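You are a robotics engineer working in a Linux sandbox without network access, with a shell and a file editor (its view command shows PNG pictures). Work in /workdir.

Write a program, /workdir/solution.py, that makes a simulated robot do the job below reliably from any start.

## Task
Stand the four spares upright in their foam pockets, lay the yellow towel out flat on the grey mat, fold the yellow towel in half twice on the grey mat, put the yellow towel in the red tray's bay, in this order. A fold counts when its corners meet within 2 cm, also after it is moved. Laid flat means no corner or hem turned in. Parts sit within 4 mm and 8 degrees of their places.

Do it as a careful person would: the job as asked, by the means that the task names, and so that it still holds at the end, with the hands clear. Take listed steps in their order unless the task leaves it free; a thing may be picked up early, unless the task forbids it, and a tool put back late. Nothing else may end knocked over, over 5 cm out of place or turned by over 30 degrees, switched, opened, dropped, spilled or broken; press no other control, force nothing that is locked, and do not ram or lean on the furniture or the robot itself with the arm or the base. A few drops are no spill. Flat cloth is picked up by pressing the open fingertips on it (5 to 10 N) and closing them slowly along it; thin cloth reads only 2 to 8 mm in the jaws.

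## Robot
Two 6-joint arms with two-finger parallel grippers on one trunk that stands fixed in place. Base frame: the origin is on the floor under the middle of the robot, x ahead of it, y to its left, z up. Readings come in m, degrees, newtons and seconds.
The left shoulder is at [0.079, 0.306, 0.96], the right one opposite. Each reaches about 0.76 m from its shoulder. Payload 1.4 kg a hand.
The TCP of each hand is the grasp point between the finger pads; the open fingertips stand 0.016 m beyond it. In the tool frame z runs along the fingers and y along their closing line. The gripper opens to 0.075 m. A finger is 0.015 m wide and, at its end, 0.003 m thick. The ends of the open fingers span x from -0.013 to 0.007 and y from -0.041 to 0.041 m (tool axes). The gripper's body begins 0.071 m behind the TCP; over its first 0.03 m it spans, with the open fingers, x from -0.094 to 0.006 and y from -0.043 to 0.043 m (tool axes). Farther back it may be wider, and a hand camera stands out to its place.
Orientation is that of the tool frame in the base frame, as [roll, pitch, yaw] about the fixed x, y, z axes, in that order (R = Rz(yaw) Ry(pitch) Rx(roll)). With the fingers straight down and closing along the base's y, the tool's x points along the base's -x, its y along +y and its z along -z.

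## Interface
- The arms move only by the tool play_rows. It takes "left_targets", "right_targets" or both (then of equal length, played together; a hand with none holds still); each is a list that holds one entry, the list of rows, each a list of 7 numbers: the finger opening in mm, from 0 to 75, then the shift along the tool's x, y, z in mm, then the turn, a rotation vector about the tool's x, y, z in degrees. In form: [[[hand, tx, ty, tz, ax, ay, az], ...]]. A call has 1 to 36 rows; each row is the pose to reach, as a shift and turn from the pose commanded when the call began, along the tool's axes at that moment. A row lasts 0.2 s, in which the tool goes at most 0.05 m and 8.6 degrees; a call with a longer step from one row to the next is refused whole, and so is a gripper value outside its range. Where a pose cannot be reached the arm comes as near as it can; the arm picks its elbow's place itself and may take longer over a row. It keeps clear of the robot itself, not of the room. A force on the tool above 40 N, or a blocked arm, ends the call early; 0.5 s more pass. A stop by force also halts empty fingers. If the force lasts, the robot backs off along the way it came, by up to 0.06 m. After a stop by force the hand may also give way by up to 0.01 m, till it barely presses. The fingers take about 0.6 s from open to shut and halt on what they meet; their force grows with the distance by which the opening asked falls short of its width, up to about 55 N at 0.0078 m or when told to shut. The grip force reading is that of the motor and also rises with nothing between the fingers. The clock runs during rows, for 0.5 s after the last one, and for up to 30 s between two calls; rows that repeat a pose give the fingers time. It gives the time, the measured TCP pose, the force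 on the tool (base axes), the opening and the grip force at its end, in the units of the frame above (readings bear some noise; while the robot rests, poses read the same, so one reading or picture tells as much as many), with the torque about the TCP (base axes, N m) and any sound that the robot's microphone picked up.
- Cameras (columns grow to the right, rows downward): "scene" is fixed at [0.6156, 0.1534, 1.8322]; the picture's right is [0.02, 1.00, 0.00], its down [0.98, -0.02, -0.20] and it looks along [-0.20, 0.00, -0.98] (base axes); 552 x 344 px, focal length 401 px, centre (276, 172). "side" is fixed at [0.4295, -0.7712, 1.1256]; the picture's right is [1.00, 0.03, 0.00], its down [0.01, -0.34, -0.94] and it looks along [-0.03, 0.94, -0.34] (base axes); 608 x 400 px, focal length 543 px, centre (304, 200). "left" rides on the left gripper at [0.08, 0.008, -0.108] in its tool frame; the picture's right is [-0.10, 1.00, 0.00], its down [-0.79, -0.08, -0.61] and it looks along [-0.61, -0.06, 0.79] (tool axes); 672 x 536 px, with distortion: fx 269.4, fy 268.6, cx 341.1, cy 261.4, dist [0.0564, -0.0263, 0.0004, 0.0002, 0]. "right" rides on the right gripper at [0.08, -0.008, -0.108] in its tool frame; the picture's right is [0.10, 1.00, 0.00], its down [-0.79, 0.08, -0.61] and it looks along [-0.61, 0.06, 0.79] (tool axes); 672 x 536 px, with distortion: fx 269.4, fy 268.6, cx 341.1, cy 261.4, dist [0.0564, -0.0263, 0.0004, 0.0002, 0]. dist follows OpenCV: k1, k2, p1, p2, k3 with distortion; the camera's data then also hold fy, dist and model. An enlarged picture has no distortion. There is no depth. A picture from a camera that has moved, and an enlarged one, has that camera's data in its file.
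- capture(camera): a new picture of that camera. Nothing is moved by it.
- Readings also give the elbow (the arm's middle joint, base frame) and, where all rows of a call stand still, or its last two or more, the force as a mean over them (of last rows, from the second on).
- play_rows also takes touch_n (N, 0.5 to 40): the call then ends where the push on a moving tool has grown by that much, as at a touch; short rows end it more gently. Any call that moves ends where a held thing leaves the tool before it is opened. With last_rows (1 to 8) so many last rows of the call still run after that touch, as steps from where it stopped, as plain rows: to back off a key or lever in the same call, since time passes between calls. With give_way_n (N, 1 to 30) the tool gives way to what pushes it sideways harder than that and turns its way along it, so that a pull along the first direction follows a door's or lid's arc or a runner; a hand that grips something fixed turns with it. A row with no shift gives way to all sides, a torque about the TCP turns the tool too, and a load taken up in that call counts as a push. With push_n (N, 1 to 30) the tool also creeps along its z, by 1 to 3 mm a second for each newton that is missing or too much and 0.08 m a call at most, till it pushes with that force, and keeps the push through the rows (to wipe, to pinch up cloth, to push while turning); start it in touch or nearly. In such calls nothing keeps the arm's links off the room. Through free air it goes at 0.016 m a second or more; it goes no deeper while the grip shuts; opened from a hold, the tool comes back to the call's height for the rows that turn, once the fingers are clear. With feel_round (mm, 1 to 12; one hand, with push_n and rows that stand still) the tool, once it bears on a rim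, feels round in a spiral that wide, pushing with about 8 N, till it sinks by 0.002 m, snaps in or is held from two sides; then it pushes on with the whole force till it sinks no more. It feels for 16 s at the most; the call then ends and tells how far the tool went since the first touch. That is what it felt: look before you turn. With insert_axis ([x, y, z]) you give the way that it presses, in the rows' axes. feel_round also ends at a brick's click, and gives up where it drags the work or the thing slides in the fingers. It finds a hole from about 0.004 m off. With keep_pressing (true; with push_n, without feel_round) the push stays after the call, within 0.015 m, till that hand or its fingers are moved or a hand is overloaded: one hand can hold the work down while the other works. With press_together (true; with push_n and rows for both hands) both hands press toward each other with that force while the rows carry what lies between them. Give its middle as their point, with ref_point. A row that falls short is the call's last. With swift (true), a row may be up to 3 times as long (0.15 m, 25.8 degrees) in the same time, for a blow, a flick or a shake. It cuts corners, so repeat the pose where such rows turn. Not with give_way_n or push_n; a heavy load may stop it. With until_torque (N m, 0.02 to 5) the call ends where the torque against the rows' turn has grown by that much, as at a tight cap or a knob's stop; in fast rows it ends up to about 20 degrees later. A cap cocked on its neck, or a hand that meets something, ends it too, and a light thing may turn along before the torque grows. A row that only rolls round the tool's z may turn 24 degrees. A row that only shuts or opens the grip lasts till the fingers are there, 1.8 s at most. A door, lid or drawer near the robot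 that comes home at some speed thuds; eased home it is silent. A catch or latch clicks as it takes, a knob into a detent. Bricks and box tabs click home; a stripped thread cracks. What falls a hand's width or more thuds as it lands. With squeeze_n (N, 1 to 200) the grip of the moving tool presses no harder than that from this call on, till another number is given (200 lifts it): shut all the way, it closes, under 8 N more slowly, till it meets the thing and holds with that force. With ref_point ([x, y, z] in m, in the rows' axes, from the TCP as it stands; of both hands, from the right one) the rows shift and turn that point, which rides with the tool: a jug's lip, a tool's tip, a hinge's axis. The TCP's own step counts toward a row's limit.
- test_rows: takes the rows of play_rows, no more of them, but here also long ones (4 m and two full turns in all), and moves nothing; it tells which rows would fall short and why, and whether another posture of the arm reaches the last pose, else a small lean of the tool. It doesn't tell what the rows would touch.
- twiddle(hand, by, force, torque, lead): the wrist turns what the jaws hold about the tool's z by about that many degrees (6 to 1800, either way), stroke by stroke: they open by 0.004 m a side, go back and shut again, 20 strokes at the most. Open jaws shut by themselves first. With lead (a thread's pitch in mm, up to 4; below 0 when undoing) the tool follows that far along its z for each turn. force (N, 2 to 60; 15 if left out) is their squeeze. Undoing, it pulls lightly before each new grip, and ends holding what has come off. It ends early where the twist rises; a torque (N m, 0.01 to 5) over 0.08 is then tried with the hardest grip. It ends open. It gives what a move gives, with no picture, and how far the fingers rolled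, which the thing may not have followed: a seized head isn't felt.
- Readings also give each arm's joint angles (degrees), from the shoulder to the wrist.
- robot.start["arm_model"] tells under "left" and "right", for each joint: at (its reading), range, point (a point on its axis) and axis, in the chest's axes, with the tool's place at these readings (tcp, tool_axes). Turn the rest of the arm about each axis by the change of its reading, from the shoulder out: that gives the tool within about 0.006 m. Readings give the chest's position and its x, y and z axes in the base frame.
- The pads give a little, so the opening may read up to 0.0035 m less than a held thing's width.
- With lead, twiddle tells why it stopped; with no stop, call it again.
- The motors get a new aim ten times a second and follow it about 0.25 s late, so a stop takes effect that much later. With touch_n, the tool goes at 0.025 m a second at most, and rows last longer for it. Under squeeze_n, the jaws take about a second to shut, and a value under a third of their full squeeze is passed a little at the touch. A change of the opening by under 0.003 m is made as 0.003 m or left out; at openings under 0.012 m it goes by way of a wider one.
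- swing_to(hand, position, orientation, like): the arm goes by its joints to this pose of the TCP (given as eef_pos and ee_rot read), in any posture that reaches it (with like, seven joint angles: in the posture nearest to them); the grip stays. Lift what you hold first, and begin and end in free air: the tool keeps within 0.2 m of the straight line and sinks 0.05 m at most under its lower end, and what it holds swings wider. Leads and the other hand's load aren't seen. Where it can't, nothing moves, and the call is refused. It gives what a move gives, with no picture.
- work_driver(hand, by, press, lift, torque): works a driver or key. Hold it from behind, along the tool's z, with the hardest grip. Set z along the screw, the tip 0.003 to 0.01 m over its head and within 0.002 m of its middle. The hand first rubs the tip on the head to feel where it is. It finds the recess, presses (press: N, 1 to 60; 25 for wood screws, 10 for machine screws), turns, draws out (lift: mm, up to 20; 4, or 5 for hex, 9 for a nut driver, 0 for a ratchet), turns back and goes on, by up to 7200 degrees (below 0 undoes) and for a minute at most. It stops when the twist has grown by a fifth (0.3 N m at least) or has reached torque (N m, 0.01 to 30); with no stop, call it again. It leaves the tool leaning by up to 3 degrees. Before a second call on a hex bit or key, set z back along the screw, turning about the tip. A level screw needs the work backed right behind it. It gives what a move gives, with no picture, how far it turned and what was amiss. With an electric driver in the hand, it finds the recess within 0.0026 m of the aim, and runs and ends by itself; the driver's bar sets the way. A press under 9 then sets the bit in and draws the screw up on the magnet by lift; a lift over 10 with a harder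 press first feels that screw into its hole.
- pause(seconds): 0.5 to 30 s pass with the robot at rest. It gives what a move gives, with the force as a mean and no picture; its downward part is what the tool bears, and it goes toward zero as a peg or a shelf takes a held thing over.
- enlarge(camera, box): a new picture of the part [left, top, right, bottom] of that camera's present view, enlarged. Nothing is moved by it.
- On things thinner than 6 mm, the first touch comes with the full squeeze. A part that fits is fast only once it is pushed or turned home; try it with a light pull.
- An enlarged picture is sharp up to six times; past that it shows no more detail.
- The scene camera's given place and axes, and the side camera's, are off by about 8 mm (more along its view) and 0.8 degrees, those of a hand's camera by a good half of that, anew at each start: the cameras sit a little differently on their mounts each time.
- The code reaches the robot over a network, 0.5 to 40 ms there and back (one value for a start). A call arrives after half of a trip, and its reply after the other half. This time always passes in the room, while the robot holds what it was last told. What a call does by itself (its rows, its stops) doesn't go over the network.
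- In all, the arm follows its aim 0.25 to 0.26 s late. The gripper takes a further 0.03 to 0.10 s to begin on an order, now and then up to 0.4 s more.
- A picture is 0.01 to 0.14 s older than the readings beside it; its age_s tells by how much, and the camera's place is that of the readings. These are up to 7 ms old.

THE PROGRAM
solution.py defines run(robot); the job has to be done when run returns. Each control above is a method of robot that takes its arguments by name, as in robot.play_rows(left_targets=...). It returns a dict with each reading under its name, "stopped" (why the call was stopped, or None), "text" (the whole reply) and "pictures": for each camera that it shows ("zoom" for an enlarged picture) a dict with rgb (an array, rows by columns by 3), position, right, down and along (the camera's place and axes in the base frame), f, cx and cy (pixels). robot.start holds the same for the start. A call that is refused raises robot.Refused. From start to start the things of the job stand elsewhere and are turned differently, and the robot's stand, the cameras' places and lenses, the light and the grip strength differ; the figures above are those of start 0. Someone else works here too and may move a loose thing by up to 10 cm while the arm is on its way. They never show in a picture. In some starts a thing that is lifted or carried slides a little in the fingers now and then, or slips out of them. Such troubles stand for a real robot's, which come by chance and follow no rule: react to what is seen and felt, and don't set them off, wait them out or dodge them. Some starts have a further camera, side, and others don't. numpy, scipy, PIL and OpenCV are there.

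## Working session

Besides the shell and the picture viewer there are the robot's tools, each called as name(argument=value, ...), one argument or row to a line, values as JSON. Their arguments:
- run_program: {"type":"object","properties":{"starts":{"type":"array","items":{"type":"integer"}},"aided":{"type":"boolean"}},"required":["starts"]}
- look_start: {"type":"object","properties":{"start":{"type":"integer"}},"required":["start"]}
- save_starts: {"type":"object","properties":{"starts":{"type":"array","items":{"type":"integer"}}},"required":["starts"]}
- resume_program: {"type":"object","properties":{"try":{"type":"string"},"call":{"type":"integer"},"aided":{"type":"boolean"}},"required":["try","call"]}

Start 0 reads:
t: 0.0
left_eef_pos: [0.3107, 0.3947, 0.9524]
left_ee_rot: [179.3, 0.3, 179.0]
left_force: [-0.1, -1.0, 0.0]
left_wrist_torque: [0.02, 0.0, -0.02]
left_grip_width: 0.075
left_gripper_force: 0.1
left_joint angles: [-17.4, 8.0, 0.0, 102.2, 69.3, 90.6, -18.4]
left_elbow: [0.1139, 0.317, 1.2211]
right_eef_pos: [0.2692, 0.022, 0.9538]
right_ee_rot: [179.5, -0.2, -179.2]
right_force: [-0.5, 0.6, 0.6]
right_wrist_torque: [-0.02, -0.03, -0.02]
right_grip_width: 0.075
right_gripper_force: 0.0
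right_joint angles: [51.7, 31.3, 0.0, 70.6, 77.9, 89.5, 50.9]
right_elbow: [0.157, -0.177, 1.1861]
chest position: [0.0001, -0.0, 0.96]
chest axes: [[1.0, 0.0, 0.0], [0.0, 1.0, 0.0], [0.0, 0.0, 1.0]]
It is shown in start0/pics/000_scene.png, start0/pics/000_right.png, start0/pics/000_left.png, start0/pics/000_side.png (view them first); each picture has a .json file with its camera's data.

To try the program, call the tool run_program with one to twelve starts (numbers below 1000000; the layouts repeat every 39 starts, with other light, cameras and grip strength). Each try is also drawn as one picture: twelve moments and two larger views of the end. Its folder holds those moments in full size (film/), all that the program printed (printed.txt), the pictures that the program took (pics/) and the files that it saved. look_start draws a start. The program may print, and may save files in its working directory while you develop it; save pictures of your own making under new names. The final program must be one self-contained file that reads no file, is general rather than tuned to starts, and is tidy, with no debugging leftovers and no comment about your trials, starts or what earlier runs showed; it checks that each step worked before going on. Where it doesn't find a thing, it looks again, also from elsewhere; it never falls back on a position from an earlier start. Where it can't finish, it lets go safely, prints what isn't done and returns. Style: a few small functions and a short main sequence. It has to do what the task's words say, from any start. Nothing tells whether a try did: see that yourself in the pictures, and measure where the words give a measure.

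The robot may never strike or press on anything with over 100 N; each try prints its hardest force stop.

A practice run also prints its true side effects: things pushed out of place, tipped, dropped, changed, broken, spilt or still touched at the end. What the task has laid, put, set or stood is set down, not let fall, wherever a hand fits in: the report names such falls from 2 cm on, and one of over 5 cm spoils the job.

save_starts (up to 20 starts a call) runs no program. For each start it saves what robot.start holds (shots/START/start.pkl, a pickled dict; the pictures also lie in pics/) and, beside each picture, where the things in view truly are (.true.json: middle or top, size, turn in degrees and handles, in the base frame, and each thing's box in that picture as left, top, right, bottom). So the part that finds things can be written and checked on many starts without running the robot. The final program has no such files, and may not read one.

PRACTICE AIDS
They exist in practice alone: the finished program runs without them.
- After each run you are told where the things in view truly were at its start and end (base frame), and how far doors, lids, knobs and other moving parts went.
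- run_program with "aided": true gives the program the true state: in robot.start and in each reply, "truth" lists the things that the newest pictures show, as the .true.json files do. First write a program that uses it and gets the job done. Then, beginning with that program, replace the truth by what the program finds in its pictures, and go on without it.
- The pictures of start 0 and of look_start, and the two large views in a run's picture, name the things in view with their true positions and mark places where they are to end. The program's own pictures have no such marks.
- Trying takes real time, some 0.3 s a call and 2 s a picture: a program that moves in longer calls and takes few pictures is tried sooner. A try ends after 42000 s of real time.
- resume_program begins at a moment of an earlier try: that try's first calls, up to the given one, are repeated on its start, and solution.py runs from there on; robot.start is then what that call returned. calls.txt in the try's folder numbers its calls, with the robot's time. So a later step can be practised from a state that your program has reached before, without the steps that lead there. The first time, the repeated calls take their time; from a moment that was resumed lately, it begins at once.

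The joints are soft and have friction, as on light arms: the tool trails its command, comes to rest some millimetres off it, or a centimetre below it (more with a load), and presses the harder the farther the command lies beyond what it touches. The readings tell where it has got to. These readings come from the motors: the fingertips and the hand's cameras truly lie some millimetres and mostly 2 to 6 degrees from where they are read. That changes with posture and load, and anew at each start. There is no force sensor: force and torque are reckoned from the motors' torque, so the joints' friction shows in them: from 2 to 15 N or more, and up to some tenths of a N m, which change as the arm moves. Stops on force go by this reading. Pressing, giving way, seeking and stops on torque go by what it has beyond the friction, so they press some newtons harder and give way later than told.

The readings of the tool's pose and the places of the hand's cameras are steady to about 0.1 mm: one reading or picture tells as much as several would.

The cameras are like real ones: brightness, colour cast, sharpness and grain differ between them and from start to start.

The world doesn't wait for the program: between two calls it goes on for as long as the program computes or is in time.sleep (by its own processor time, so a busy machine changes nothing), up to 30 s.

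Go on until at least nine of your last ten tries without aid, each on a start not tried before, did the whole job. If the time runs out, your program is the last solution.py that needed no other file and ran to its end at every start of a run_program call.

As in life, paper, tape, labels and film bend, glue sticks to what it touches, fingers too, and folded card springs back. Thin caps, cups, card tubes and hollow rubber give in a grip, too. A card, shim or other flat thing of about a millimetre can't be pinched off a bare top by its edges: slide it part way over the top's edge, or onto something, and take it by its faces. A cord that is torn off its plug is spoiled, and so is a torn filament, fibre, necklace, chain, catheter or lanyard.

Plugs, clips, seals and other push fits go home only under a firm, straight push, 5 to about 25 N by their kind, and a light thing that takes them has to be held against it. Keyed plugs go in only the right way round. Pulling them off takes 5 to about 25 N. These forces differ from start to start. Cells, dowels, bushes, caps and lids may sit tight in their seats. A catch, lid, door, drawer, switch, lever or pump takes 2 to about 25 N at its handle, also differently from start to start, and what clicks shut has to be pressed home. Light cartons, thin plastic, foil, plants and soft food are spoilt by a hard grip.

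```bash
cd /workdir; ls -laR . | head -50; for f in start0/pics/*.json; do echo $f; cat $f; echo; done; nproc; free -g; python3 -c "import cv2, scipy, numpy; print(cv2.__version__, scipy.__version__, numpy.__version__)"; python3 --version
```

```text
.:
total 16
drwxr-xr-x  4 agent agent 4096 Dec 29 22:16 .
drwxr-xr-x 22 root  root  4096 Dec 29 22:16 ..
drwxr-xr-x  2 agent agent 4096 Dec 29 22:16 pics
drwxr-xr-x  3 agent agent 4096 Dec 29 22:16 start0

./pics:
total 8
drwxr-xr-x 2 agent agent 4096 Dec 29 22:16 .
drwxr-xr-x 4 agent agent 4096 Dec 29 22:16 ..

./start0:
total 12
drwxr-xr-x 3 agent agent 4096 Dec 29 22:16 .
drwxr-xr-x 4 agent agent 4096 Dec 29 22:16 ..
drwxr-xr-x 2 agent agent 4096 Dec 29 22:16 pics

./start0/pics:
total 1424
drwxr-xr-x 2 agent agent   4096 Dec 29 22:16 .
drwxr-xr-x 3 agent agent   4096 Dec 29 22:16 ..
-rw-r--r-- 1 agent agent    275 Jan  1  1970 000_left.json
-rw-r--r-- 1 agent agent 414840 Jan  1  1970 000_left.png
-rw-r--r-- 1 agent agent    273 Jan  1  1970 000_right.json
-rw-r--r-- 1 agent agent 449208 Jan  1  1970 000_right.png
-rw-r--r-- 1 agent agent    197 Jan  1  1970 000_scene.json
-rw-r--r-- 1 agent agent 263629 Jan  1  1970 000_scene.png
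-rw-r--r-- 1 agent agent    197 Jan  1  1970 000_side.json
-rw-r--r-- 1 agent agent 296464 Jan  1  1970 000_side.png
start0/pics/000_left.json
{"position": [0.2306, 0.4029, 1.0595], "right": [0.1168, 0.993, 0.0119], "down": [0.7819, -0.0994, 0.6155], "along": [0.6124, -0.0625, -0.788], "f": 269.4, "cx": 341.1, "cy": 261.4, "fy": 268.6, "dist": [0.0564, -0.0263, 0.0004, 0.0002, 0], "model": "radial", "age_s": 0.022}
start0/pics/000_right.json
{"position": [0.189, 0.0127, 1.0629], "right": [-0.1093, 0.994, 0.0083], "down": [0.7879, 0.0816, 0.6103], "along": [0.606, 0.0733, -0.7921], "f": 269.4, "cx": 341.1, "cy": 261.4, "fy": 268.6, "dist": [0.0564, -0.0263, 0.0004, 0.0002, 0], "model": "radial", "age_s": 0.034}
start0/pics/000_scene.json
{"position": [0.6156, 0.1534, 1.8322], "right": [0.0166, 0.9999, 0.0], "down": [0.9791, -0.0162, -0.2029], "along": [-0.2028, 0.0034, -0.9792], "f": 400.6, "cx": 276.0, "cy": 172.0, "age_s": 0.053}
start0/pics/000_side.json
{"position": [0.4295, -0.7712, 1.1256], "right": [0.9996, 0.0282, 0.0], "down": [0.0097, -0.3449, -0.9386], "along": [-0.0265, 0.9382, -0.345], "f": 543.3, "cx": 304.0, "cy": 200.0, "age_s": 0.061}
2
               total        used        free      shared  buff/cache   available
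Mem:               3           0           3           0           0           3
Swap:              0           0           0
4.12.0 1.16.1 2.3.5
Python 3.13.15
```

View /workdir/start0/pics/000_scene.png

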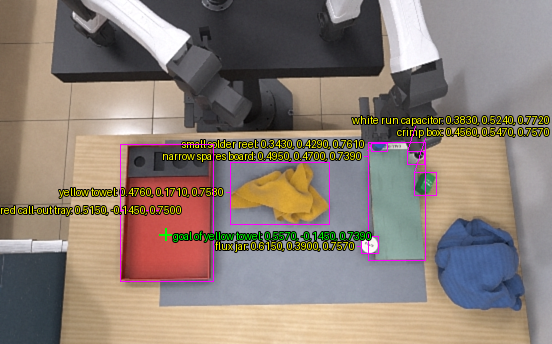

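View /workdir/start0/pics/000_right.png

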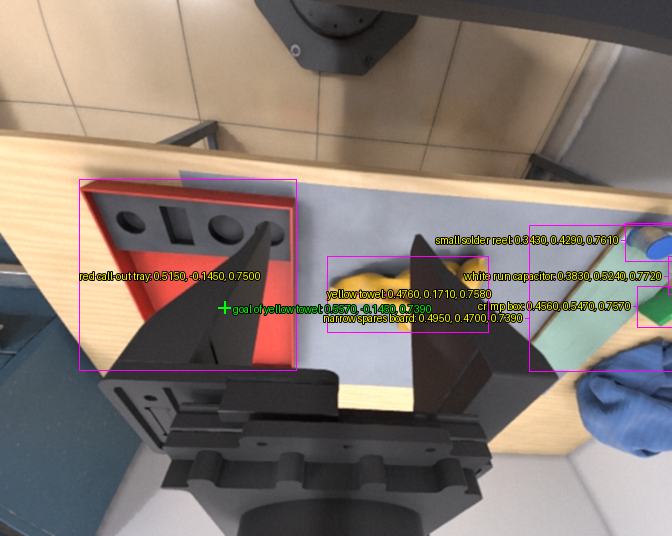

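View /workdir/start0/pics/000_left.png

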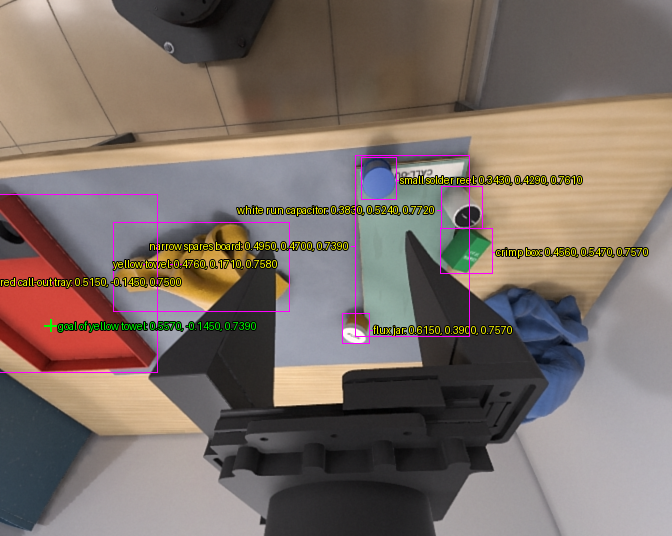

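View /workdir/start0/pics/000_side.png

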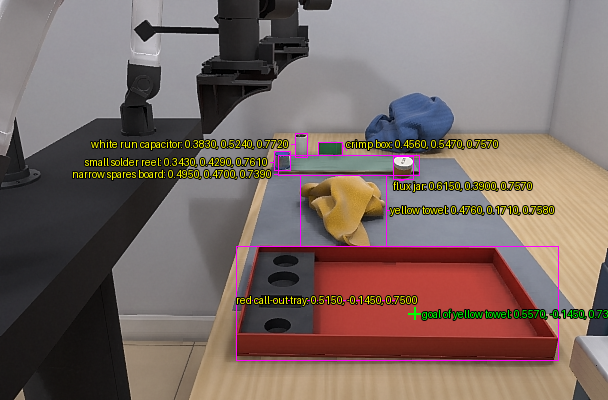

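save_starts(
  starts=[0,1,2,3,4,5,6,7,8,9,10,11,12,13,14,15,16,17,18,19],
)

```text
shots/0: start.pkl, pics/000_scene.true.json, pics/000_right.true.json, pics/000_left.true.json, pics/000_side.true.json
shots/1: start.pkl, pics/000_scene.true.json, pics/000_right.true.json, pics/000_left.true.json, pics/000_side.true.json
shots/2: start.pkl, pics/000_scene.true.json, pics/000_right.true.json, pics/000_left.true.json, pics/000_side.true.json
shots/3: start.pkl, pics/000_scene.true.json, pics/000_right.true.json, pics/000_left.true.json, pics/000_side.true.json
shots/4: start.pkl, pics/000_scene.true.json, pics/000_right.true.json, pics/000_left.true.json, pics/000_side.true.json
shots/5: start.pkl, pics/000_scene.true.json, pics/000_right.true.json, pics/000_left.true.json, pics/000_side.true.json
shots/6: start.pkl, pics/000_scene.true.json, pics/000_right.true.json, pics/000_left.true.json, pics/000_side.true.json
shots/7: start.pkl, pics/000_scene.true.json, pics/000_right.true.json, pics/000_left.true.json, pics/000_side.true.json
shots/8: start.pkl, pics/000_scene.true.json, pics/000_right.true.json, pics/000_left.true.json, pics/000_side.true.json
shots/9: start.pkl, pics/000_scene.true.json, pics/000_right.true.json, pics/000_left.true.json, pics/000_side.true.json
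shots/10: start.pkl, pics/000_scene.true.json, pics/000_right.true.json, pics/000_left.true.json, pics/000_side.true.json
shots/11: start.pkl, pics/000_scene.true.json, pics/000_right.true.json, pics/000_left.true.json, pics/000_side.true.json
shots/12: start.pkl, pics/000_scene.true.json, pics/000_right.true.json, pics/000_left.true.json, pics/000_side.true.json
shots/13: start.pkl, pics/000_scene.true.json, pics/000_right.true.json, pics/000_left.true.json, pics/000_side.true.json
shots/14: start.pkl, pics/000_scene.true.json, pics/000_right.true.json, pics/000_left.true.json, pics/000_side.true.json
shots/15: start.pkl, pics/000_scene.true.json, pics/000_right.true.json, pics/000_left.true.json, pics/000_side.true.json
shots/16: start.pkl, pics/000_scene.true.json, pics/000_right.true.json, pics/000_left.true.json, pics/000_side.true.json
shots/17: start.pkl, pics/000_scene.true.json, pics/000_right.true.json, pics/000_left.true.json, pics/000_side.true.json
shots/18: start.pkl, pics/000_scene.true.json, pics/000_right.true.json, pics/000_left.true.json, pics/000_side.true.json
shots/19: start.pkl, pics/000_scene.true.json, pics/000_right.true.json, pics/000_left.true.json, pics/000_side.true.json
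```

```bash
cd /workdir; ls -R shots/0 shots/1; cat shots/0/pics/000_scene.true.json; echo; python3 -c "
import pickle
s=pickle.load(open('shots/0/start.pkl','rb'))
for k,v in s.items():
    if k=='pictures':
        for c,p in v.items():
            print(c,{a:(b if a!='rgb' else b.shape) for a,b in p.items()})
    else: print(k,':',v)
"
```

```text
shots/0:
pics
start.pkl

shots/0/pics:
000_left.json
000_left.png
000_left.true.json
000_right.json
000_right.png
000_right.true.json
000_scene.json
000_scene.png
000_scene.true.json
000_side.json
000_side.png
000_side.true.json

shots/1:
pics
start.pkl

shots/1/pics:
000_left.json
000_left.png
000_left.true.json
000_right.json
000_right.png
000_right.true.json
000_scene.json
000_scene.png
000_scene.true.json
000_side.json
000_side.png
000_side.true.json
{"time_s": 0.0, "things": [{"name": "small solder reel", "centre": [0.343, 0.429, 0.761], "size": [0.036, 0.036, 0.034], "yaw": 60.0, "tilt": 0, "foot_top_z": [0.744, 0.778], "box": [371, 143, 387, 151]}, {"name": "flux jar", "centre": [0.615, 0.39, 0.757], "size": [0.042, 0.042, 0.034], "yaw": 69.0, "tilt": 16, "foot_top_z": [0.733, 0.781], "box": [361, 236, 378, 253]}, {"name": "crimp box", "centre": [0.456, 0.547, 0.757], "size": [0.028, 0.052, 0.032], "yaw": -122.0, "tilt": 16, "foot_top_z": [0.735, 0.78], "box": [414, 172, 436, 195]}, {"name": "white run capacitor", "centre": [0.383, 0.524, 0.772], "size": [0.03, 0.03, 0.056], "yaw": 54.0, "tilt": 0, "foot_top_z": [0.744, 0.8], "box": [407, 151, 424, 164]}, {"name": "yellow towel", "centre": [0.476, 0.171, 0.758], "corners": [[0.515, 0.287, 0.741], [0.397, 0.236, 0.745], [0.478, 0.024, 0.743], [0.512, 0.021, 0.738]], "top_z": 0.808, "own_corners": [[0.492, 0.258, 0.738], [0.549, 0.165, 0.739], [0.512, 0.021, 0.738], [0.528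, 0.234, 0.765]], "lies_open": 0.26, "box": [230, 162, 329, 224]}, {"name": "grey mat", "top": [0.54, 0.185, 0.735], "size": [0.7, 0.45], "yaw": -90.0}, {"name": "red tray's bay", "top": [0.557, -0.145, 0.739], "size": [0.22, 0.266], "yaw": -90.0}, {"name": "narrow spares board", "centre": [0.495, 0.47, 0.739], "size": [0.13, 0.32, 0.009], "yaw": -90.0, "tilt": 0, "foot_top_z": [0.735, 0.744], "box": [368, 142, 425, 260]}, {"name": "red call-out tray", "centre": [0.515, -0.145, 0.75], "size": [0.23, 0.36, 0.03], "yaw": -90.0, "tilt": 0, "foot_top_z": [0.735, 0.765], "box": [120, 144, 213, 281]}]}
stopped : None
text : t: 0.0
left_eef_pos: [0.3107, 0.3947, 0.9524]
left_ee_rot: [179.3, 0.3, 179.0]
left_force: [-0.1, -1.0, 0.0]
left_wrist_torque: [0.02, 0.0, -0.02]
left_grip_width: 0.075
left_gripper_force: 0.1
left_joint angles: [-17.4, 8.0, 0.0, 102.2, 69.3, 90.6, -18.4]
left_elbow: [0.1139, 0.317, 1.2211]
right_eef_pos: [0.2692, 0.022, 0.9538]
right_ee_rot: [179.5, -0.2, -179.2]
right_force: [-0.5, 0.6, 0.6]
right_wrist_torque: [-0.02, -0.03, -0.02]
right_grip_width: 0.075
right_gripper_force: 0.0
right_joint angles: [51.7, 31.3, 0.0, 70.6, 77.9, 89.5, 50.9]
right_elbow: [0.157, -0.177, 1.1861]
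chest position: [0.0001, -0.0, 0.96]
chest axes: [[1.0, 0.0, 0.0], [0.0, 1.0, 0.0], [0.0, 0.0, 1.0]]
t : 0.0
left_eef_pos : [0.3107, 0.3947, 0.9524]
left_ee_rot : [179.3, 0.3, 179.0]
left_force : [-0.1, -1.0, 0.0]
left_wrist_torque : [0.02, 0.0, -0.02]
left_grip_width : 0.075
left_gripper_force : 0.1
left_joint angles : [-17.4, 8.0, 0.0, 102.2, 69.3, 90.6, -18.4]
left_elbow : [0.1139, 0.317, 1.2211]
right_eef_pos : [0.2692, 0.022, 0.9538]
right_ee_rot : [179.5, -0.2, -179.2]
right_force : [-0.5, 0.6, 0.6]
right_wrist_torque : [-0.02, -0.03, -0.02]
right_grip_width : 0.075
right_gripper_force : 0.0
right_joint angles : [51.7, 31.3, 0.0, 70.6, 77.9, 89.5, 50.9]
right_elbow : [0.157, -0.177, 1.1861]
chest position : [0.0001, -0.0, 0.96]
chest axes : [[1.0, 0.0, 0.0], [0.0, 1.0, 0.0], [0.0, 0.0, 1.0]]
scene {'position': array([0.6156, 0.1534, 1.8322]), 'right': array([0.0166, 0.9999, 0.    ]), 'down': array([ 0.9791, -0.0162, -0.2029]), 'along': array([-0.2028,  0.0034, -0.9792]), 'f': 400.6, 'cx': 276.0, 'cy': 172.0, 'age_s': 0.053, 'rgb': (344, 552, 3)}
right {'position': array([0.189 , 0.0127, 1.0629]), 'right': array([-0.1093,  0.994 ,  0.0083]), 'down': array([0.7879, 0.0816, 0.6103]), 'along': array([ 0.606 ,  0.0733, -0.7921]), 'f': 269.4, 'cx': 341.1, 'cy': 261.4, 'fy': 268.6, 'dist': array([ 0.0564, -0.0263,  0.0004,  0.0002,  0.    ]), 'model': 'radial', 'age_s': 0.034, 'rgb': (536, 672, 3)}
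left {'position': array([0.2306, 0.4029, 1.0595]), 'right': array([0.1168, 0.993 , 0.0119]), 'down': array([ 0.7819, -0.0994,  0.6155]), 'along': array([ 0.6124, -0.0625, -0.788 ]), 'f': 269.4, 'cx': 341.1, 'cy': 261.4, 'fy': 268.6, 'dist': array([ 0.0564, -0.0263,  0.0004,  0.0002,  0.    ]), 'model': 'radial', 'age_s': 0.022, 'rgb': (536, 672, 3)}
side {'position': array([ 0.4295, -0.7712,  1.1256]), 'right': array([0.9996, 0.0282, 0.    ]), 'down': array([ 0.0097, -0.3449, -0.9386]), 'along': array([-0.0265,  0.9382, -0.345 ]), 'f': 543.3, 'cx': 304.0, 'cy': 200.0, 'age_s': 0.061, 'rgb': (400, 608, 3)}
arm_model : {'left': {'at': [-17.37, 8.03, 0.0, 102.22, 69.29, 90.56, -18.41], 'range': [[-148.0, 173.0], [-88.0, 118.0], [0.0, 0.0], [2.0, 175.0], [-88.0, 88.0], [2.0, 178.0], [-118.0, 118.0]], 'point': [[0.06, 0.3, -0.0409], [0.0791, 0.3059, 0.0], [0.0791, 0.3059, 0.0], [0.1143, 0.317, 0.2614], [0.3535, 0.3918, 0.2329], [0.3917, 0.4038, 0.1592], [0.3542, 0.3924, 0.1236]], 'axis': [[0.0, 0.0, -1.0], [-0.2986, 0.9544, 0.0], [0.0, 0.0, 0.0], [-0.2986, 0.9544, 0.0], [-0.2986, 0.9544, 0.0], [0.9544, 0.2986, 0.0078], [-0.0046, -0.0116, 0.9999]], 'slides': [False, False, False, False, False, False, False], 'tcp': [0.3108, 0.3947, -0.0076], 'tool_axes': [[-0.9998, 0.0181, -0.0044], [0.018, 0.9998, 0.0117], [0.0046, 0.0116, -0.9999]]}, 'right': {'at': [51.7, 31.27, 0.0, 70.56, 77.95, 89.53, 50.93], 'range': [[-148.0, 173.0], [-88.0, 118.0], [0.0, 0.0], [2.0, 175.0], [-88.0, 88.0], [2.0, 178.0], [-118.0, 118.0]], 'point': [[0.06, -0.3, -0.0409], [0.0724, -0.2843, 0.0], [0.0724, -0.2843, 0.0], [0.1573, -0.1767, 0.2256], [0.3136, 0.0211, 0.2341], [0.3383, 0.0523, 0.1603], [0.3136, 0.0216, 0.1248]], 'axis': [[0.0, 0.0, 1.0], [-0.7847, 0.6198, 0.0], [0.0, 0.0, 0.0], [-0.7847, 0.6198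, 0.0], [-0.7847, 0.6198, 0.0], [-0.6198, -0.7847, -0.0038], [-0.0041, 0.0081, -1.0]], 'slides': [False, False, False, False, False, False, False], 'tcp': [0.2691, 0.022, -0.006], 'tool_axes': [[-0.9999, -0.0134, 0.004], [-0.0133, 0.9999, 0.0081], [-0.0041, 0.0081, -1.0]]}}
```

save_starts(
  starts=[20,21,22,23,24,25],
)

```text
shots/20: start.pkl, pics/000_scene.true.json, pics/000_right.true.json, pics/000_left.true.json, pics/000_side.true.json
shots/21: start.pkl, pics/000_scene.true.json, pics/000_right.true.json, pics/000_left.true.json, pics/000_side.true.json
shots/22: start.pkl, pics/000_scene.true.json, pics/000_right.true.json, pics/000_left.true.json, pics/000_side.true.json
shots/23: start.pkl, pics/000_scene.true.json, pics/000_right.true.json, pics/000_left.true.json, pics/000_side.true.json
shots/24: start.pkl, pics/000_scene.true.json, pics/000_right.true.json, pics/000_left.true.json, pics/000_side.true.json
shots/25: start.pkl, pics/000_scene.true.json, pics/000_right.true.json, pics/000_left.true.json, pics/000_side.true.json
```

```bash
cd /workdir; cat > mont.py <<'E'
import cv2,sys,numpy as np
def mont(ims,cols,scale=1.0):
    h=max(i.shape[0] for i in ims); w=max(i.shape[1] for i in ims)
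    rows=(len(ims)+cols-1)//cols
    o=np.zeros((rows*h,cols*w,3),np.uint8)
    for k,i in enumerate(ims):
        o[(k//cols)*h:(k//cols)*h+i.shape[0],(k%cols)*w:(k%cols)*w+i.shape[1]]=i
    if scale!=1: o=cv2.resize(o,None,fx=scale,fy=scale,interpolation=cv2.INTER_AREA if scale<1 else cv2.INTER_CUBIC)
    return o
if __name__=='__main__':
    out=sys.argv[1]; cols=int(sys.argv[2]); sc=float(sys.argv[3])
    ims=[]
    for f in sys.argv[4:]:
        i=cv2.imread(f); cv2.putText(i,f[-28:],(3,14),0,0.45,(0,0,255),1); ims.append(i)
    cv2.imwrite(out,mont(ims,cols,sc))
E
mkdir -p v; python3 mont.py v/a.png 3 1 $(for i in $(seq 0 11); do echo shots/$i/pics/000_scene.png; done); python3 mont.py v/b.png 3 1 $(for i in $(seq 12 23); do echo shots/$i/pics/000_scene.png; done)
python3 - <<'E'
import json,pickle,numpy as np
for i in range(26):
    s=pickle.load(open(f'shots/{i}/start.pkl','rb'))
    th={}
    for c in s['pictures']:
        for t in json.load(open(f'shots/{i}/pics/000_{c}.true.json'))['things']: th[t['name']]=t
    sc=s['pictures']['scene']
    print(i,list(s['pictures']),'cam',sc['position'],sc['f'],sc['rgb'].shape,'chest',s['chest position'],'L',s['left_eef_pos'],'R',s['right_eef_pos'])
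    if i<8:
      for n,t in th.items():
        print('    ',n,{k:v for k,v in t.items() if k not in('name','box','corners','own_corners','foot_top_z')})
E
```

```text
0 ['scene', 'right', 'left', 'side'] cam [0.6156 0.1534 1.8322] 400.6 (344, 552, 3) chest [0.0001, -0.0, 0.96] L [0.3107, 0.3947, 0.9524] R [0.2692, 0.022, 0.9538]
     small solder reel {'centre': [0.343, 0.429, 0.761], 'size': [0.036, 0.036, 0.034], 'yaw': 60.0, 'tilt': 0}
     flux jar {'centre': [0.615, 0.39, 0.757], 'size': [0.042, 0.042, 0.034], 'yaw': 69.0, 'tilt': 16}
     crimp box {'centre': [0.456, 0.547, 0.757], 'size': [0.028, 0.052, 0.032], 'yaw': -122.0, 'tilt': 16}
     white run capacitor {'centre': [0.383, 0.524, 0.772], 'size': [0.03, 0.03, 0.056], 'yaw': 54.0, 'tilt': 0}
     yellow towel {'centre': [0.476, 0.171, 0.758], 'top_z': 0.808, 'lies_open': 0.26}
     grey mat {'top': [0.54, 0.185, 0.735], 'size': [0.7, 0.45], 'yaw': -90.0}
     red tray's bay {'top': [0.557, -0.145, 0.739], 'size': [0.22, 0.266], 'yaw': -90.0}
     narrow spares board {'centre': [0.495, 0.47, 0.739], 'size': [0.13, 0.32, 0.009], 'yaw': -90.0, 'tilt': 0}
     red call-out tray {'centre': [0.515, -0.145, 0.75], 'size': [0.23, 0.36, 0.03], 'yaw': -90.0, 'tilt': 0}
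1 ['scene', 'right', 'left', 'side'] cam [0.4802 0.4259 1.7904] 305.3 (344, 552, 3) chest [-0.0001, -0.0001, 0.9601] L [0.1934, 0.5175, 1.0003] R [0.2695, 0.0093, 0.9536]
     small solder reel {'centre': [0.298, 0.396, 0.761], 'size': [0.036, 0.036, 0.034], 'yaw': -142.0, 'tilt': 0}
     flux jar {'centre': [0.591, 0.357, 0.757], 'size': [0.042, 0.042, 0.034], 'yaw': -177.0, 'tilt': 16}
     crimp box {'centre': [0.485, 0.395, 0.76], 'size': [0.028, 0.052, 0.032], 'yaw': -100.0, 'tilt': 0}
     white run capacitor {'centre': [0.586, 0.46, 0.772], 'size': [0.03, 0.03, 0.056], 'yaw': -178.0, 'tilt': 0}
     yellow towel {'centre': [0.426, 0.121, 0.758], 'top_z': 0.808, 'lies_open': 0.26}
     grey mat {'top': [0.49, 0.135, 0.735], 'size': [0.7, 0.45], 'yaw': -90.0}
     red tray's bay {'top': [0.507, -0.195, 0.739], 'size': [0.22, 0.266], 'yaw': -90.0}
     red call-out tray {'centre': [0.465, -0.195, 0.75], 'size': [0.23, 0.36, 0.03], 'yaw': -90.0, 'tilt': 0}
     narrow spares board {'centre': [0.445, 0.432, 0.739], 'size': [0.13, 0.32, 0.009], 'yaw': -88.0, 'tilt': 0}
2 ['scene', 'right', 'left', 'side'] cam [0.4866 0.1835 1.8456] 347.2 (344, 552, 3) chest [-0.0, -0.0001, 0.9599] L [0.1862, 0.6269, 0.9534] R [0.271, 0.0226, 0.9753]
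     small solder reel {'centre': [0.307, 0.483, 0.761], 'size': [0.036, 0.036, 0.034], 'yaw': 177.0, 'tilt': 0}
     flux jar {'centre': [0.338, 0.59, 0.757], 'size': [0.042, 0.042, 0.034], 'yaw': -53.0, 'tilt': 17}
     crimp box {'centre': [0.485, 0.467, 0.76], 'size': [0.028, 0.052, 0.032], 'yaw': 26.0, 'tilt': 0}
     white run capacitor {'centre': [0.479, 0.536, 0.772], 'size': [0.03, 0.03, 0.056], 'yaw': -145.0, 'tilt': 0}
     yellow towel {'centre': [0.426, 0.221, 0.758], 'top_z': 0.808, 'lies_open': 0.26}
     grey mat {'top': [0.49, 0.235, 0.735], 'size': [0.7, 0.45], 'yaw': -90.0}
     red tray's bay {'top': [0.507, -0.095, 0.739], 'size': [0.22, 0.266], 'yaw': -90.0}
     red call-out tray {'centre': [0.465, -0.095, 0.75], 'size': [0.23, 0.36, 0.03], 'yaw': -90.0, 'tilt': 0}
     narrow spares board {'centre': [0.454, 0.516, 0.739], 'size': [0.13, 0.32, 0.009], 'yaw': -87.0, 'tilt': 0}
3 ['scene', 'right', 'left', 'side'] cam [0.685  0.1222 1.8143] 472.6 (344, 552, 3) chest [0.0001, 0.0, 0.9598] L [0.3037, 0.3319, 1.0169] R [0.2711, -0.0279, 0.9536]
     small solder reel {'centre': [0.539, 0.468, 0.761], 'size': [0.036, 0.036, 0.034], 'yaw': -106.0, 'tilt': 0}
     flux jar {'centre': [0.553, 0.398, 0.761], 'size': [0.042, 0.042, 0.034], 'yaw': -51.0, 'tilt': 0}
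     crimp box {'centre': [0.297, 0.384, 0.76], 'size': [0.028, 0.052, 0.032], 'yaw': 148.0, 'tilt': 0}
     white run capacitor {'centre': [0.492, 0.336, 0.75], 'size': [0.03, 0.03, 0.056], 'yaw': 5.0, 'tilt': 90}
     yellow towel {'centre': [0.426, 0.121, 0.758], 'top_z': 0.808, 'lies_open': 0.26}
     grey mat {'top': [0.49, 0.135, 0.735], 'size': [0.7, 0.45], 'yaw': -90.0}
     red tray's bay {'top': [0.507, -0.195, 0.739], 'size': [0.22, 0.266], 'yaw': -90.0}
     red call-out tray {'centre': [0.465, -0.195, 0.75], 'size': [0.23, 0.36, 0.03], 'yaw': -90.0, 'tilt': 0}
     narrow spares board {'centre': [0.441, 0.432, 0.739], 'size': [0.13, 0.32, 0.009], 'yaw': -89.0, 'tilt': 0}
4 ['scene', 'right', 'left', 'side'] cam [0.4861 0.1878 1.8346] 312.6 (344, 552, 3) chest [-0.0001, 0.0, 0.96] L [0.2944, 0.265, 0.9519] R [0.2695, -0.0192, 0.9539]
     small solder reel {'centre': [0.53, 0.345, 0.758], 'size': [0.036, 0.036, 0.034], 'yaw': -34.0, 'tilt': 25}
     flux jar {'centre': [0.271, 0.464, 0.757], 'size': [0.042, 0.042, 0.034], 'yaw': 104.0, 'tilt': 17}
     crimp box {'centre': [0.321, 0.373, 0.76], 'size': [0.028, 0.052, 0.032], 'yaw': -99.0, 'tilt': 0}
     white run capacitor {'centre': [0.334, 0.48, 0.772], 'size': [0.03, 0.03, 0.056], 'yaw': -112.0, 'tilt': 0}
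     yellow towel {'centre': [0.426, 0.121, 0.758], 'top_z': 0.808, 'lies_open': 0.26}
     grey mat {'top': [0.49, 0.135, 0.735], 'size': [0.7, 0.45], 'yaw': -90.0}
     red tray's bay {'top': [0.507, -0.195, 0.739], 'size': [0.22, 0.266], 'yaw': -90.0}
     narrow spares board {'centre': [0.445, 0.42, 0.739], 'size': [0.13, 0.32, 0.009], 'yaw': -90.0, 'tilt': 0}
     red call-out tray {'centre': [0.465, -0.195, 0.75], 'size': [0.23, 0.36, 0.03], 'yaw': -90.0, 'tilt': 0}
5 ['scene', 'right', 'left', 'side'] cam [0.2577 0.0125 1.8388] 340.8 (344, 552, 3) chest [-0.0, 0.0, 0.9598] L [0.3086, 0.4623, 0.9528] R [0.2694, 0.0091, 0.9772]
     small solder reel {'centre': [0.292, 0.507, 0.761], 'size': [0.036, 0.036, 0.034], 'yaw': -57.0, 'tilt': 0}
     flux jar {'centre': [0.33, 0.438, 0.761], 'size': [0.042, 0.042, 0.034], 'yaw': -159.0, 'tilt': 0}
     crimp box {'centre': [0.475, 0.397, 0.76], 'size': [0.028, 0.052, 0.032], 'yaw': -56.0, 'tilt': 0}
     white run capacitor {'centre': [0.261, 0.363, 0.75], 'size': [0.03, 0.03, 0.056], 'yaw': 2.0, 'tilt': 90}
     yellow towel {'centre': [0.376, 0.171, 0.758], 'top_z': 0.808, 'lies_open': 0.26}
     grey mat {'top': [0.44, 0.185, 0.735], 'size': [0.7, 0.45], 'yaw': -90.0}
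     red tray's bay {'top': [0.457, -0.145, 0.739], 'size': [0.22, 0.266], 'yaw': -90.0}
     narrow spares board {'centre': [0.391, 0.461, 0.739], 'size': [0.13, 0.32, 0.009], 'yaw': -91.0, 'tilt': 0}
     red call-out tray {'centre': [0.415, -0.145, 0.75], 'size': [0.23, 0.36, 0.03], 'yaw': -90.0, 'tilt': 0}
     blue t-shirt {'centre': [0.576, 0.667, 0.781], 'top_z': 0.876, 'lies_open': 0.12, 'neck': [0.555, 0.608, 0.814]}
6 ['scene', 'right', 'left', 'side'] cam [0.7116 0.1558 1.7878] 462.6 (344, 552, 3) chest [0.0, -0.0, 0.9599] L [0.1568, 0.5347, 1.0239] R [0.2696, 0.0206, 0.9542]
     small solder reel {'centre': [0.376, 0.415, 0.761], 'size': [0.036, 0.036, 0.034], 'yaw': -134.0, 'tilt': 0}
     flux jar {'centre': [0.261, 0.469, 0.761], 'size': [0.042, 0.042, 0.034], 'yaw': 152.0, 'tilt': 0}
     crimp box {'centre': [0.39, 0.512, 0.76], 'size': [0.028, 0.052, 0.032], 'yaw': 140.0, 'tilt': 0}
     white run capacitor {'centre': [0.541, 0.468, 0.772], 'size': [0.03, 0.03, 0.056], 'yaw': 127.0, 'tilt': 0}
     yellow towel {'centre': [0.376, 0.171, 0.758], 'top_z': 0.808, 'lies_open': 0.26}
     grey mat {'top': [0.44, 0.185, 0.735], 'size': [0.7, 0.45], 'yaw': -90.0}
     red tray's bay {'top': [0.457, -0.145, 0.739], 'size': [0.22, 0.266], 'yaw': -90.0}
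     red call-out tray {'centre': [0.415, -0.145, 0.75], 'size': [0.23, 0.36, 0.03], 'yaw': -90.0, 'tilt': 0}
     narrow spares board {'centre': [0.397, 0.476, 0.739], 'size': [0.13, 0.32, 0.009], 'yaw': -85.0, 'tilt': 0}
7 ['scene', 'right', 'left', 'side'] cam [0.3857 0.0063 1.8093] 288.6 (344, 552, 3) chest [-0.0, 0.0, 0.9601] L [0.1807, 0.5323, 1.0168] R [0.2709, -0.0265, 0.9532]
     small solder reel {'centre': [0.651, 0.466, 0.761], 'size': [0.036, 0.036, 0.034], 'yaw': 94.0, 'tilt': 0}
     flux jar {'centre': [0.463, 0.398, 0.761], 'size': [0.042, 0.042, 0.034], 'yaw': -51.0, 'tilt': 0}
     crimp box {'centre': [0.562, 0.502, 0.76], 'size': [0.028, 0.052, 0.032], 'yaw': -57.0, 'tilt': 0}
     white run capacitor {'centre': [0.497, 0.563, 0.75], 'size': [0.03, 0.03, 0.056], 'yaw': 4.0, 'tilt': 90}
     yellow towel {'centre': [0.476, 0.171, 0.758], 'top_z': 0.808, 'lies_open': 0.26}
     grey mat {'top': [0.54, 0.185, 0.735], 'size': [0.7, 0.45], 'yaw': -90.0}
     red tray's bay {'top': [0.557, -0.145, 0.739], 'size': [0.22, 0.266], 'yaw': -90.0}
     red call-out tray {'centre': [0.515, -0.145, 0.75], 'size': [0.23, 0.36, 0.03], 'yaw': -90.0, 'tilt': 0}
     narrow spares board {'centre': [0.495, 0.458, 0.739], 'size': [0.13, 0.32, 0.009], 'yaw': -85.0, 'tilt': 0}
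8 ['scene', 'right', 'left', 'side'] cam [0.3265 0.0163 1.8357] 294.0 (344, 552, 3) chest [-0.0001, -0.0001, 0.9602] L [0.3184, 0.3325, 0.9518] R [0.2691, 0.0125, 0.9544]
9 ['scene', 'right', 'left', 'side'] cam [0.2718 0.1712 2.1931] 472.6 (344, 552, 3) chest [0.0001, 0.0, 0.9601] L [0.2802, 0.2811, 0.9767] R [0.2679, 0.0309, 0.9799]
10 ['scene', 'right', 'left', 'side'] cam [0.4728 0.3074 1.8322] 296.3 (344, 552, 3) chest [-0.0, -0.0, 0.9599] L [0.2356, 0.6005, 0.9511] R [0.2696, 0.0117, 0.9537]
11 ['scene', 'right', 'left', 'side'] cam [0.2659 0.0421 1.8552] 343.9 (344, 552, 3) chest [0.0001, 0.0001, 0.96] L [0.3001, 0.3926, 1.0028] R [0.269, 0.0168, 0.9542]
12 ['scene', 'right', 'left', 'side'] cam [0.483  0.3982 1.7757] 280.0 (344, 552, 3) chest [0.0001, -0.0, 0.96] L [0.2841, 0.3173, 0.9775] R [0.2694, 0.0089, 0.9542]
13 ['scene', 'right', 'left', 'side'] cam [0.6475 0.3531 1.7704] 281.3 (344, 552, 3) chest [-0.0, -0.0, 0.96] L [0.3216, 0.232, 0.9903] R [0.321, -0.084, 0.9534]
14 ['scene', 'right', 'left', 'side'] cam [ 0.2949 -0.0078  1.8251] 274.1 (344, 552, 3) chest [-0.0001, -0.0001, 0.9601] L [0.1603, 0.5458, 0.9952] R [0.2702, 0.0278, 0.954]
15 ['scene', 'right', 'left', 'side'] cam [0.525  0.095  1.8463] 354.1 (344, 552, 3) chest [-0.0, 0.0, 0.96] L [0.1852, 0.5218, 1.0213] R [0.2705, -0.0028, 0.9541]
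16 ['scene', 'right', 'left', 'side'] cam [0.2246 0.0084 1.8101] 308.2 (344, 552, 3) chest [0.0, -0.0001, 0.9598] L [0.1574, 0.5371, 1.0044] R [0.2705, 0.0178, 0.9537]
17 ['scene', 'right', 'left', 'side'] cam [0.4485 0.3522 2.1781] 472.6 (344, 552, 3) chest [-0.0001, -0.0001, 0.96] L [0.3426, 0.2648, 0.9951] R [0.2669, -0.0454, 0.9533]
18 ['scene', 'right', 'left', 'side'] cam [0.6747 0.181  1.8167] 391.8 (344, 552, 3) chest [0.0001, 0.0001, 0.96] L [0.2799, 0.3252, 0.9514] R [0.2668, -0.0132, 0.9535]
19 ['scene', 'right', 'left', 'side'] cam [0.2015 0.0681 2.18  ] 472.6 (344, 552, 3) chest [0.0001, 0.0, 0.9601] L [0.2699, 0.3326, 0.952] R [0.2675, 0.0308, 0.9544]
20 ['scene', 'right', 'left', 'side'] cam [0.4824 0.17   1.8169] 364.1 (344, 552, 3) chest [0.0, 0.0, 0.9601] L [0.2264, 0.6053, 0.9497] R [0.269, 0.0187, 0.9539]
21 ['scene', 'right', 'left', 'side'] cam [ 0.683  -0.2263  2.0871] 472.6 (344, 552, 3) chest [0.0001, -0.0001, 0.9601] L [0.3116, 0.4288, 0.973] R [0.2692, 0.0335, 0.9535]
22 ['scene', 'right', 'left', 'side'] cam [0.5615 0.3319 2.1635] 398.5 (344, 552, 3) chest [-0.0001, -0.0001, 0.96] L [0.2687, 0.2898, 0.9512] R [0.2699, 0.0119, 0.9539]
23 ['scene', 'right', 'left', 'side'] cam [0.5617 0.258  1.8292] 322.2 (344, 552, 3) chest [0.0, 0.0001, 0.96] L [0.3007, 0.2594, 1.0252] R [0.2692, -0.0316, 0.9927]
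24 ['scene', 'right', 'left', 'side'] cam [0.427  0.2012 1.8499] 321.1 (344, 552, 3) chest [-0.0001, -0.0001, 0.9601] L [0.1617, 0.5332, 1.0102] R [0.2701, -0.0014, 0.9543]
25 ['scene', 'right', 'left', 'side'] cam [0.5552 0.2696 1.8008] 304.6 (344, 552, 3) chest [0.0002, -0.0, 0.9599] L [0.2304, 0.6081, 0.9526] R [0.2717, -0.0084, 0.9533]
```

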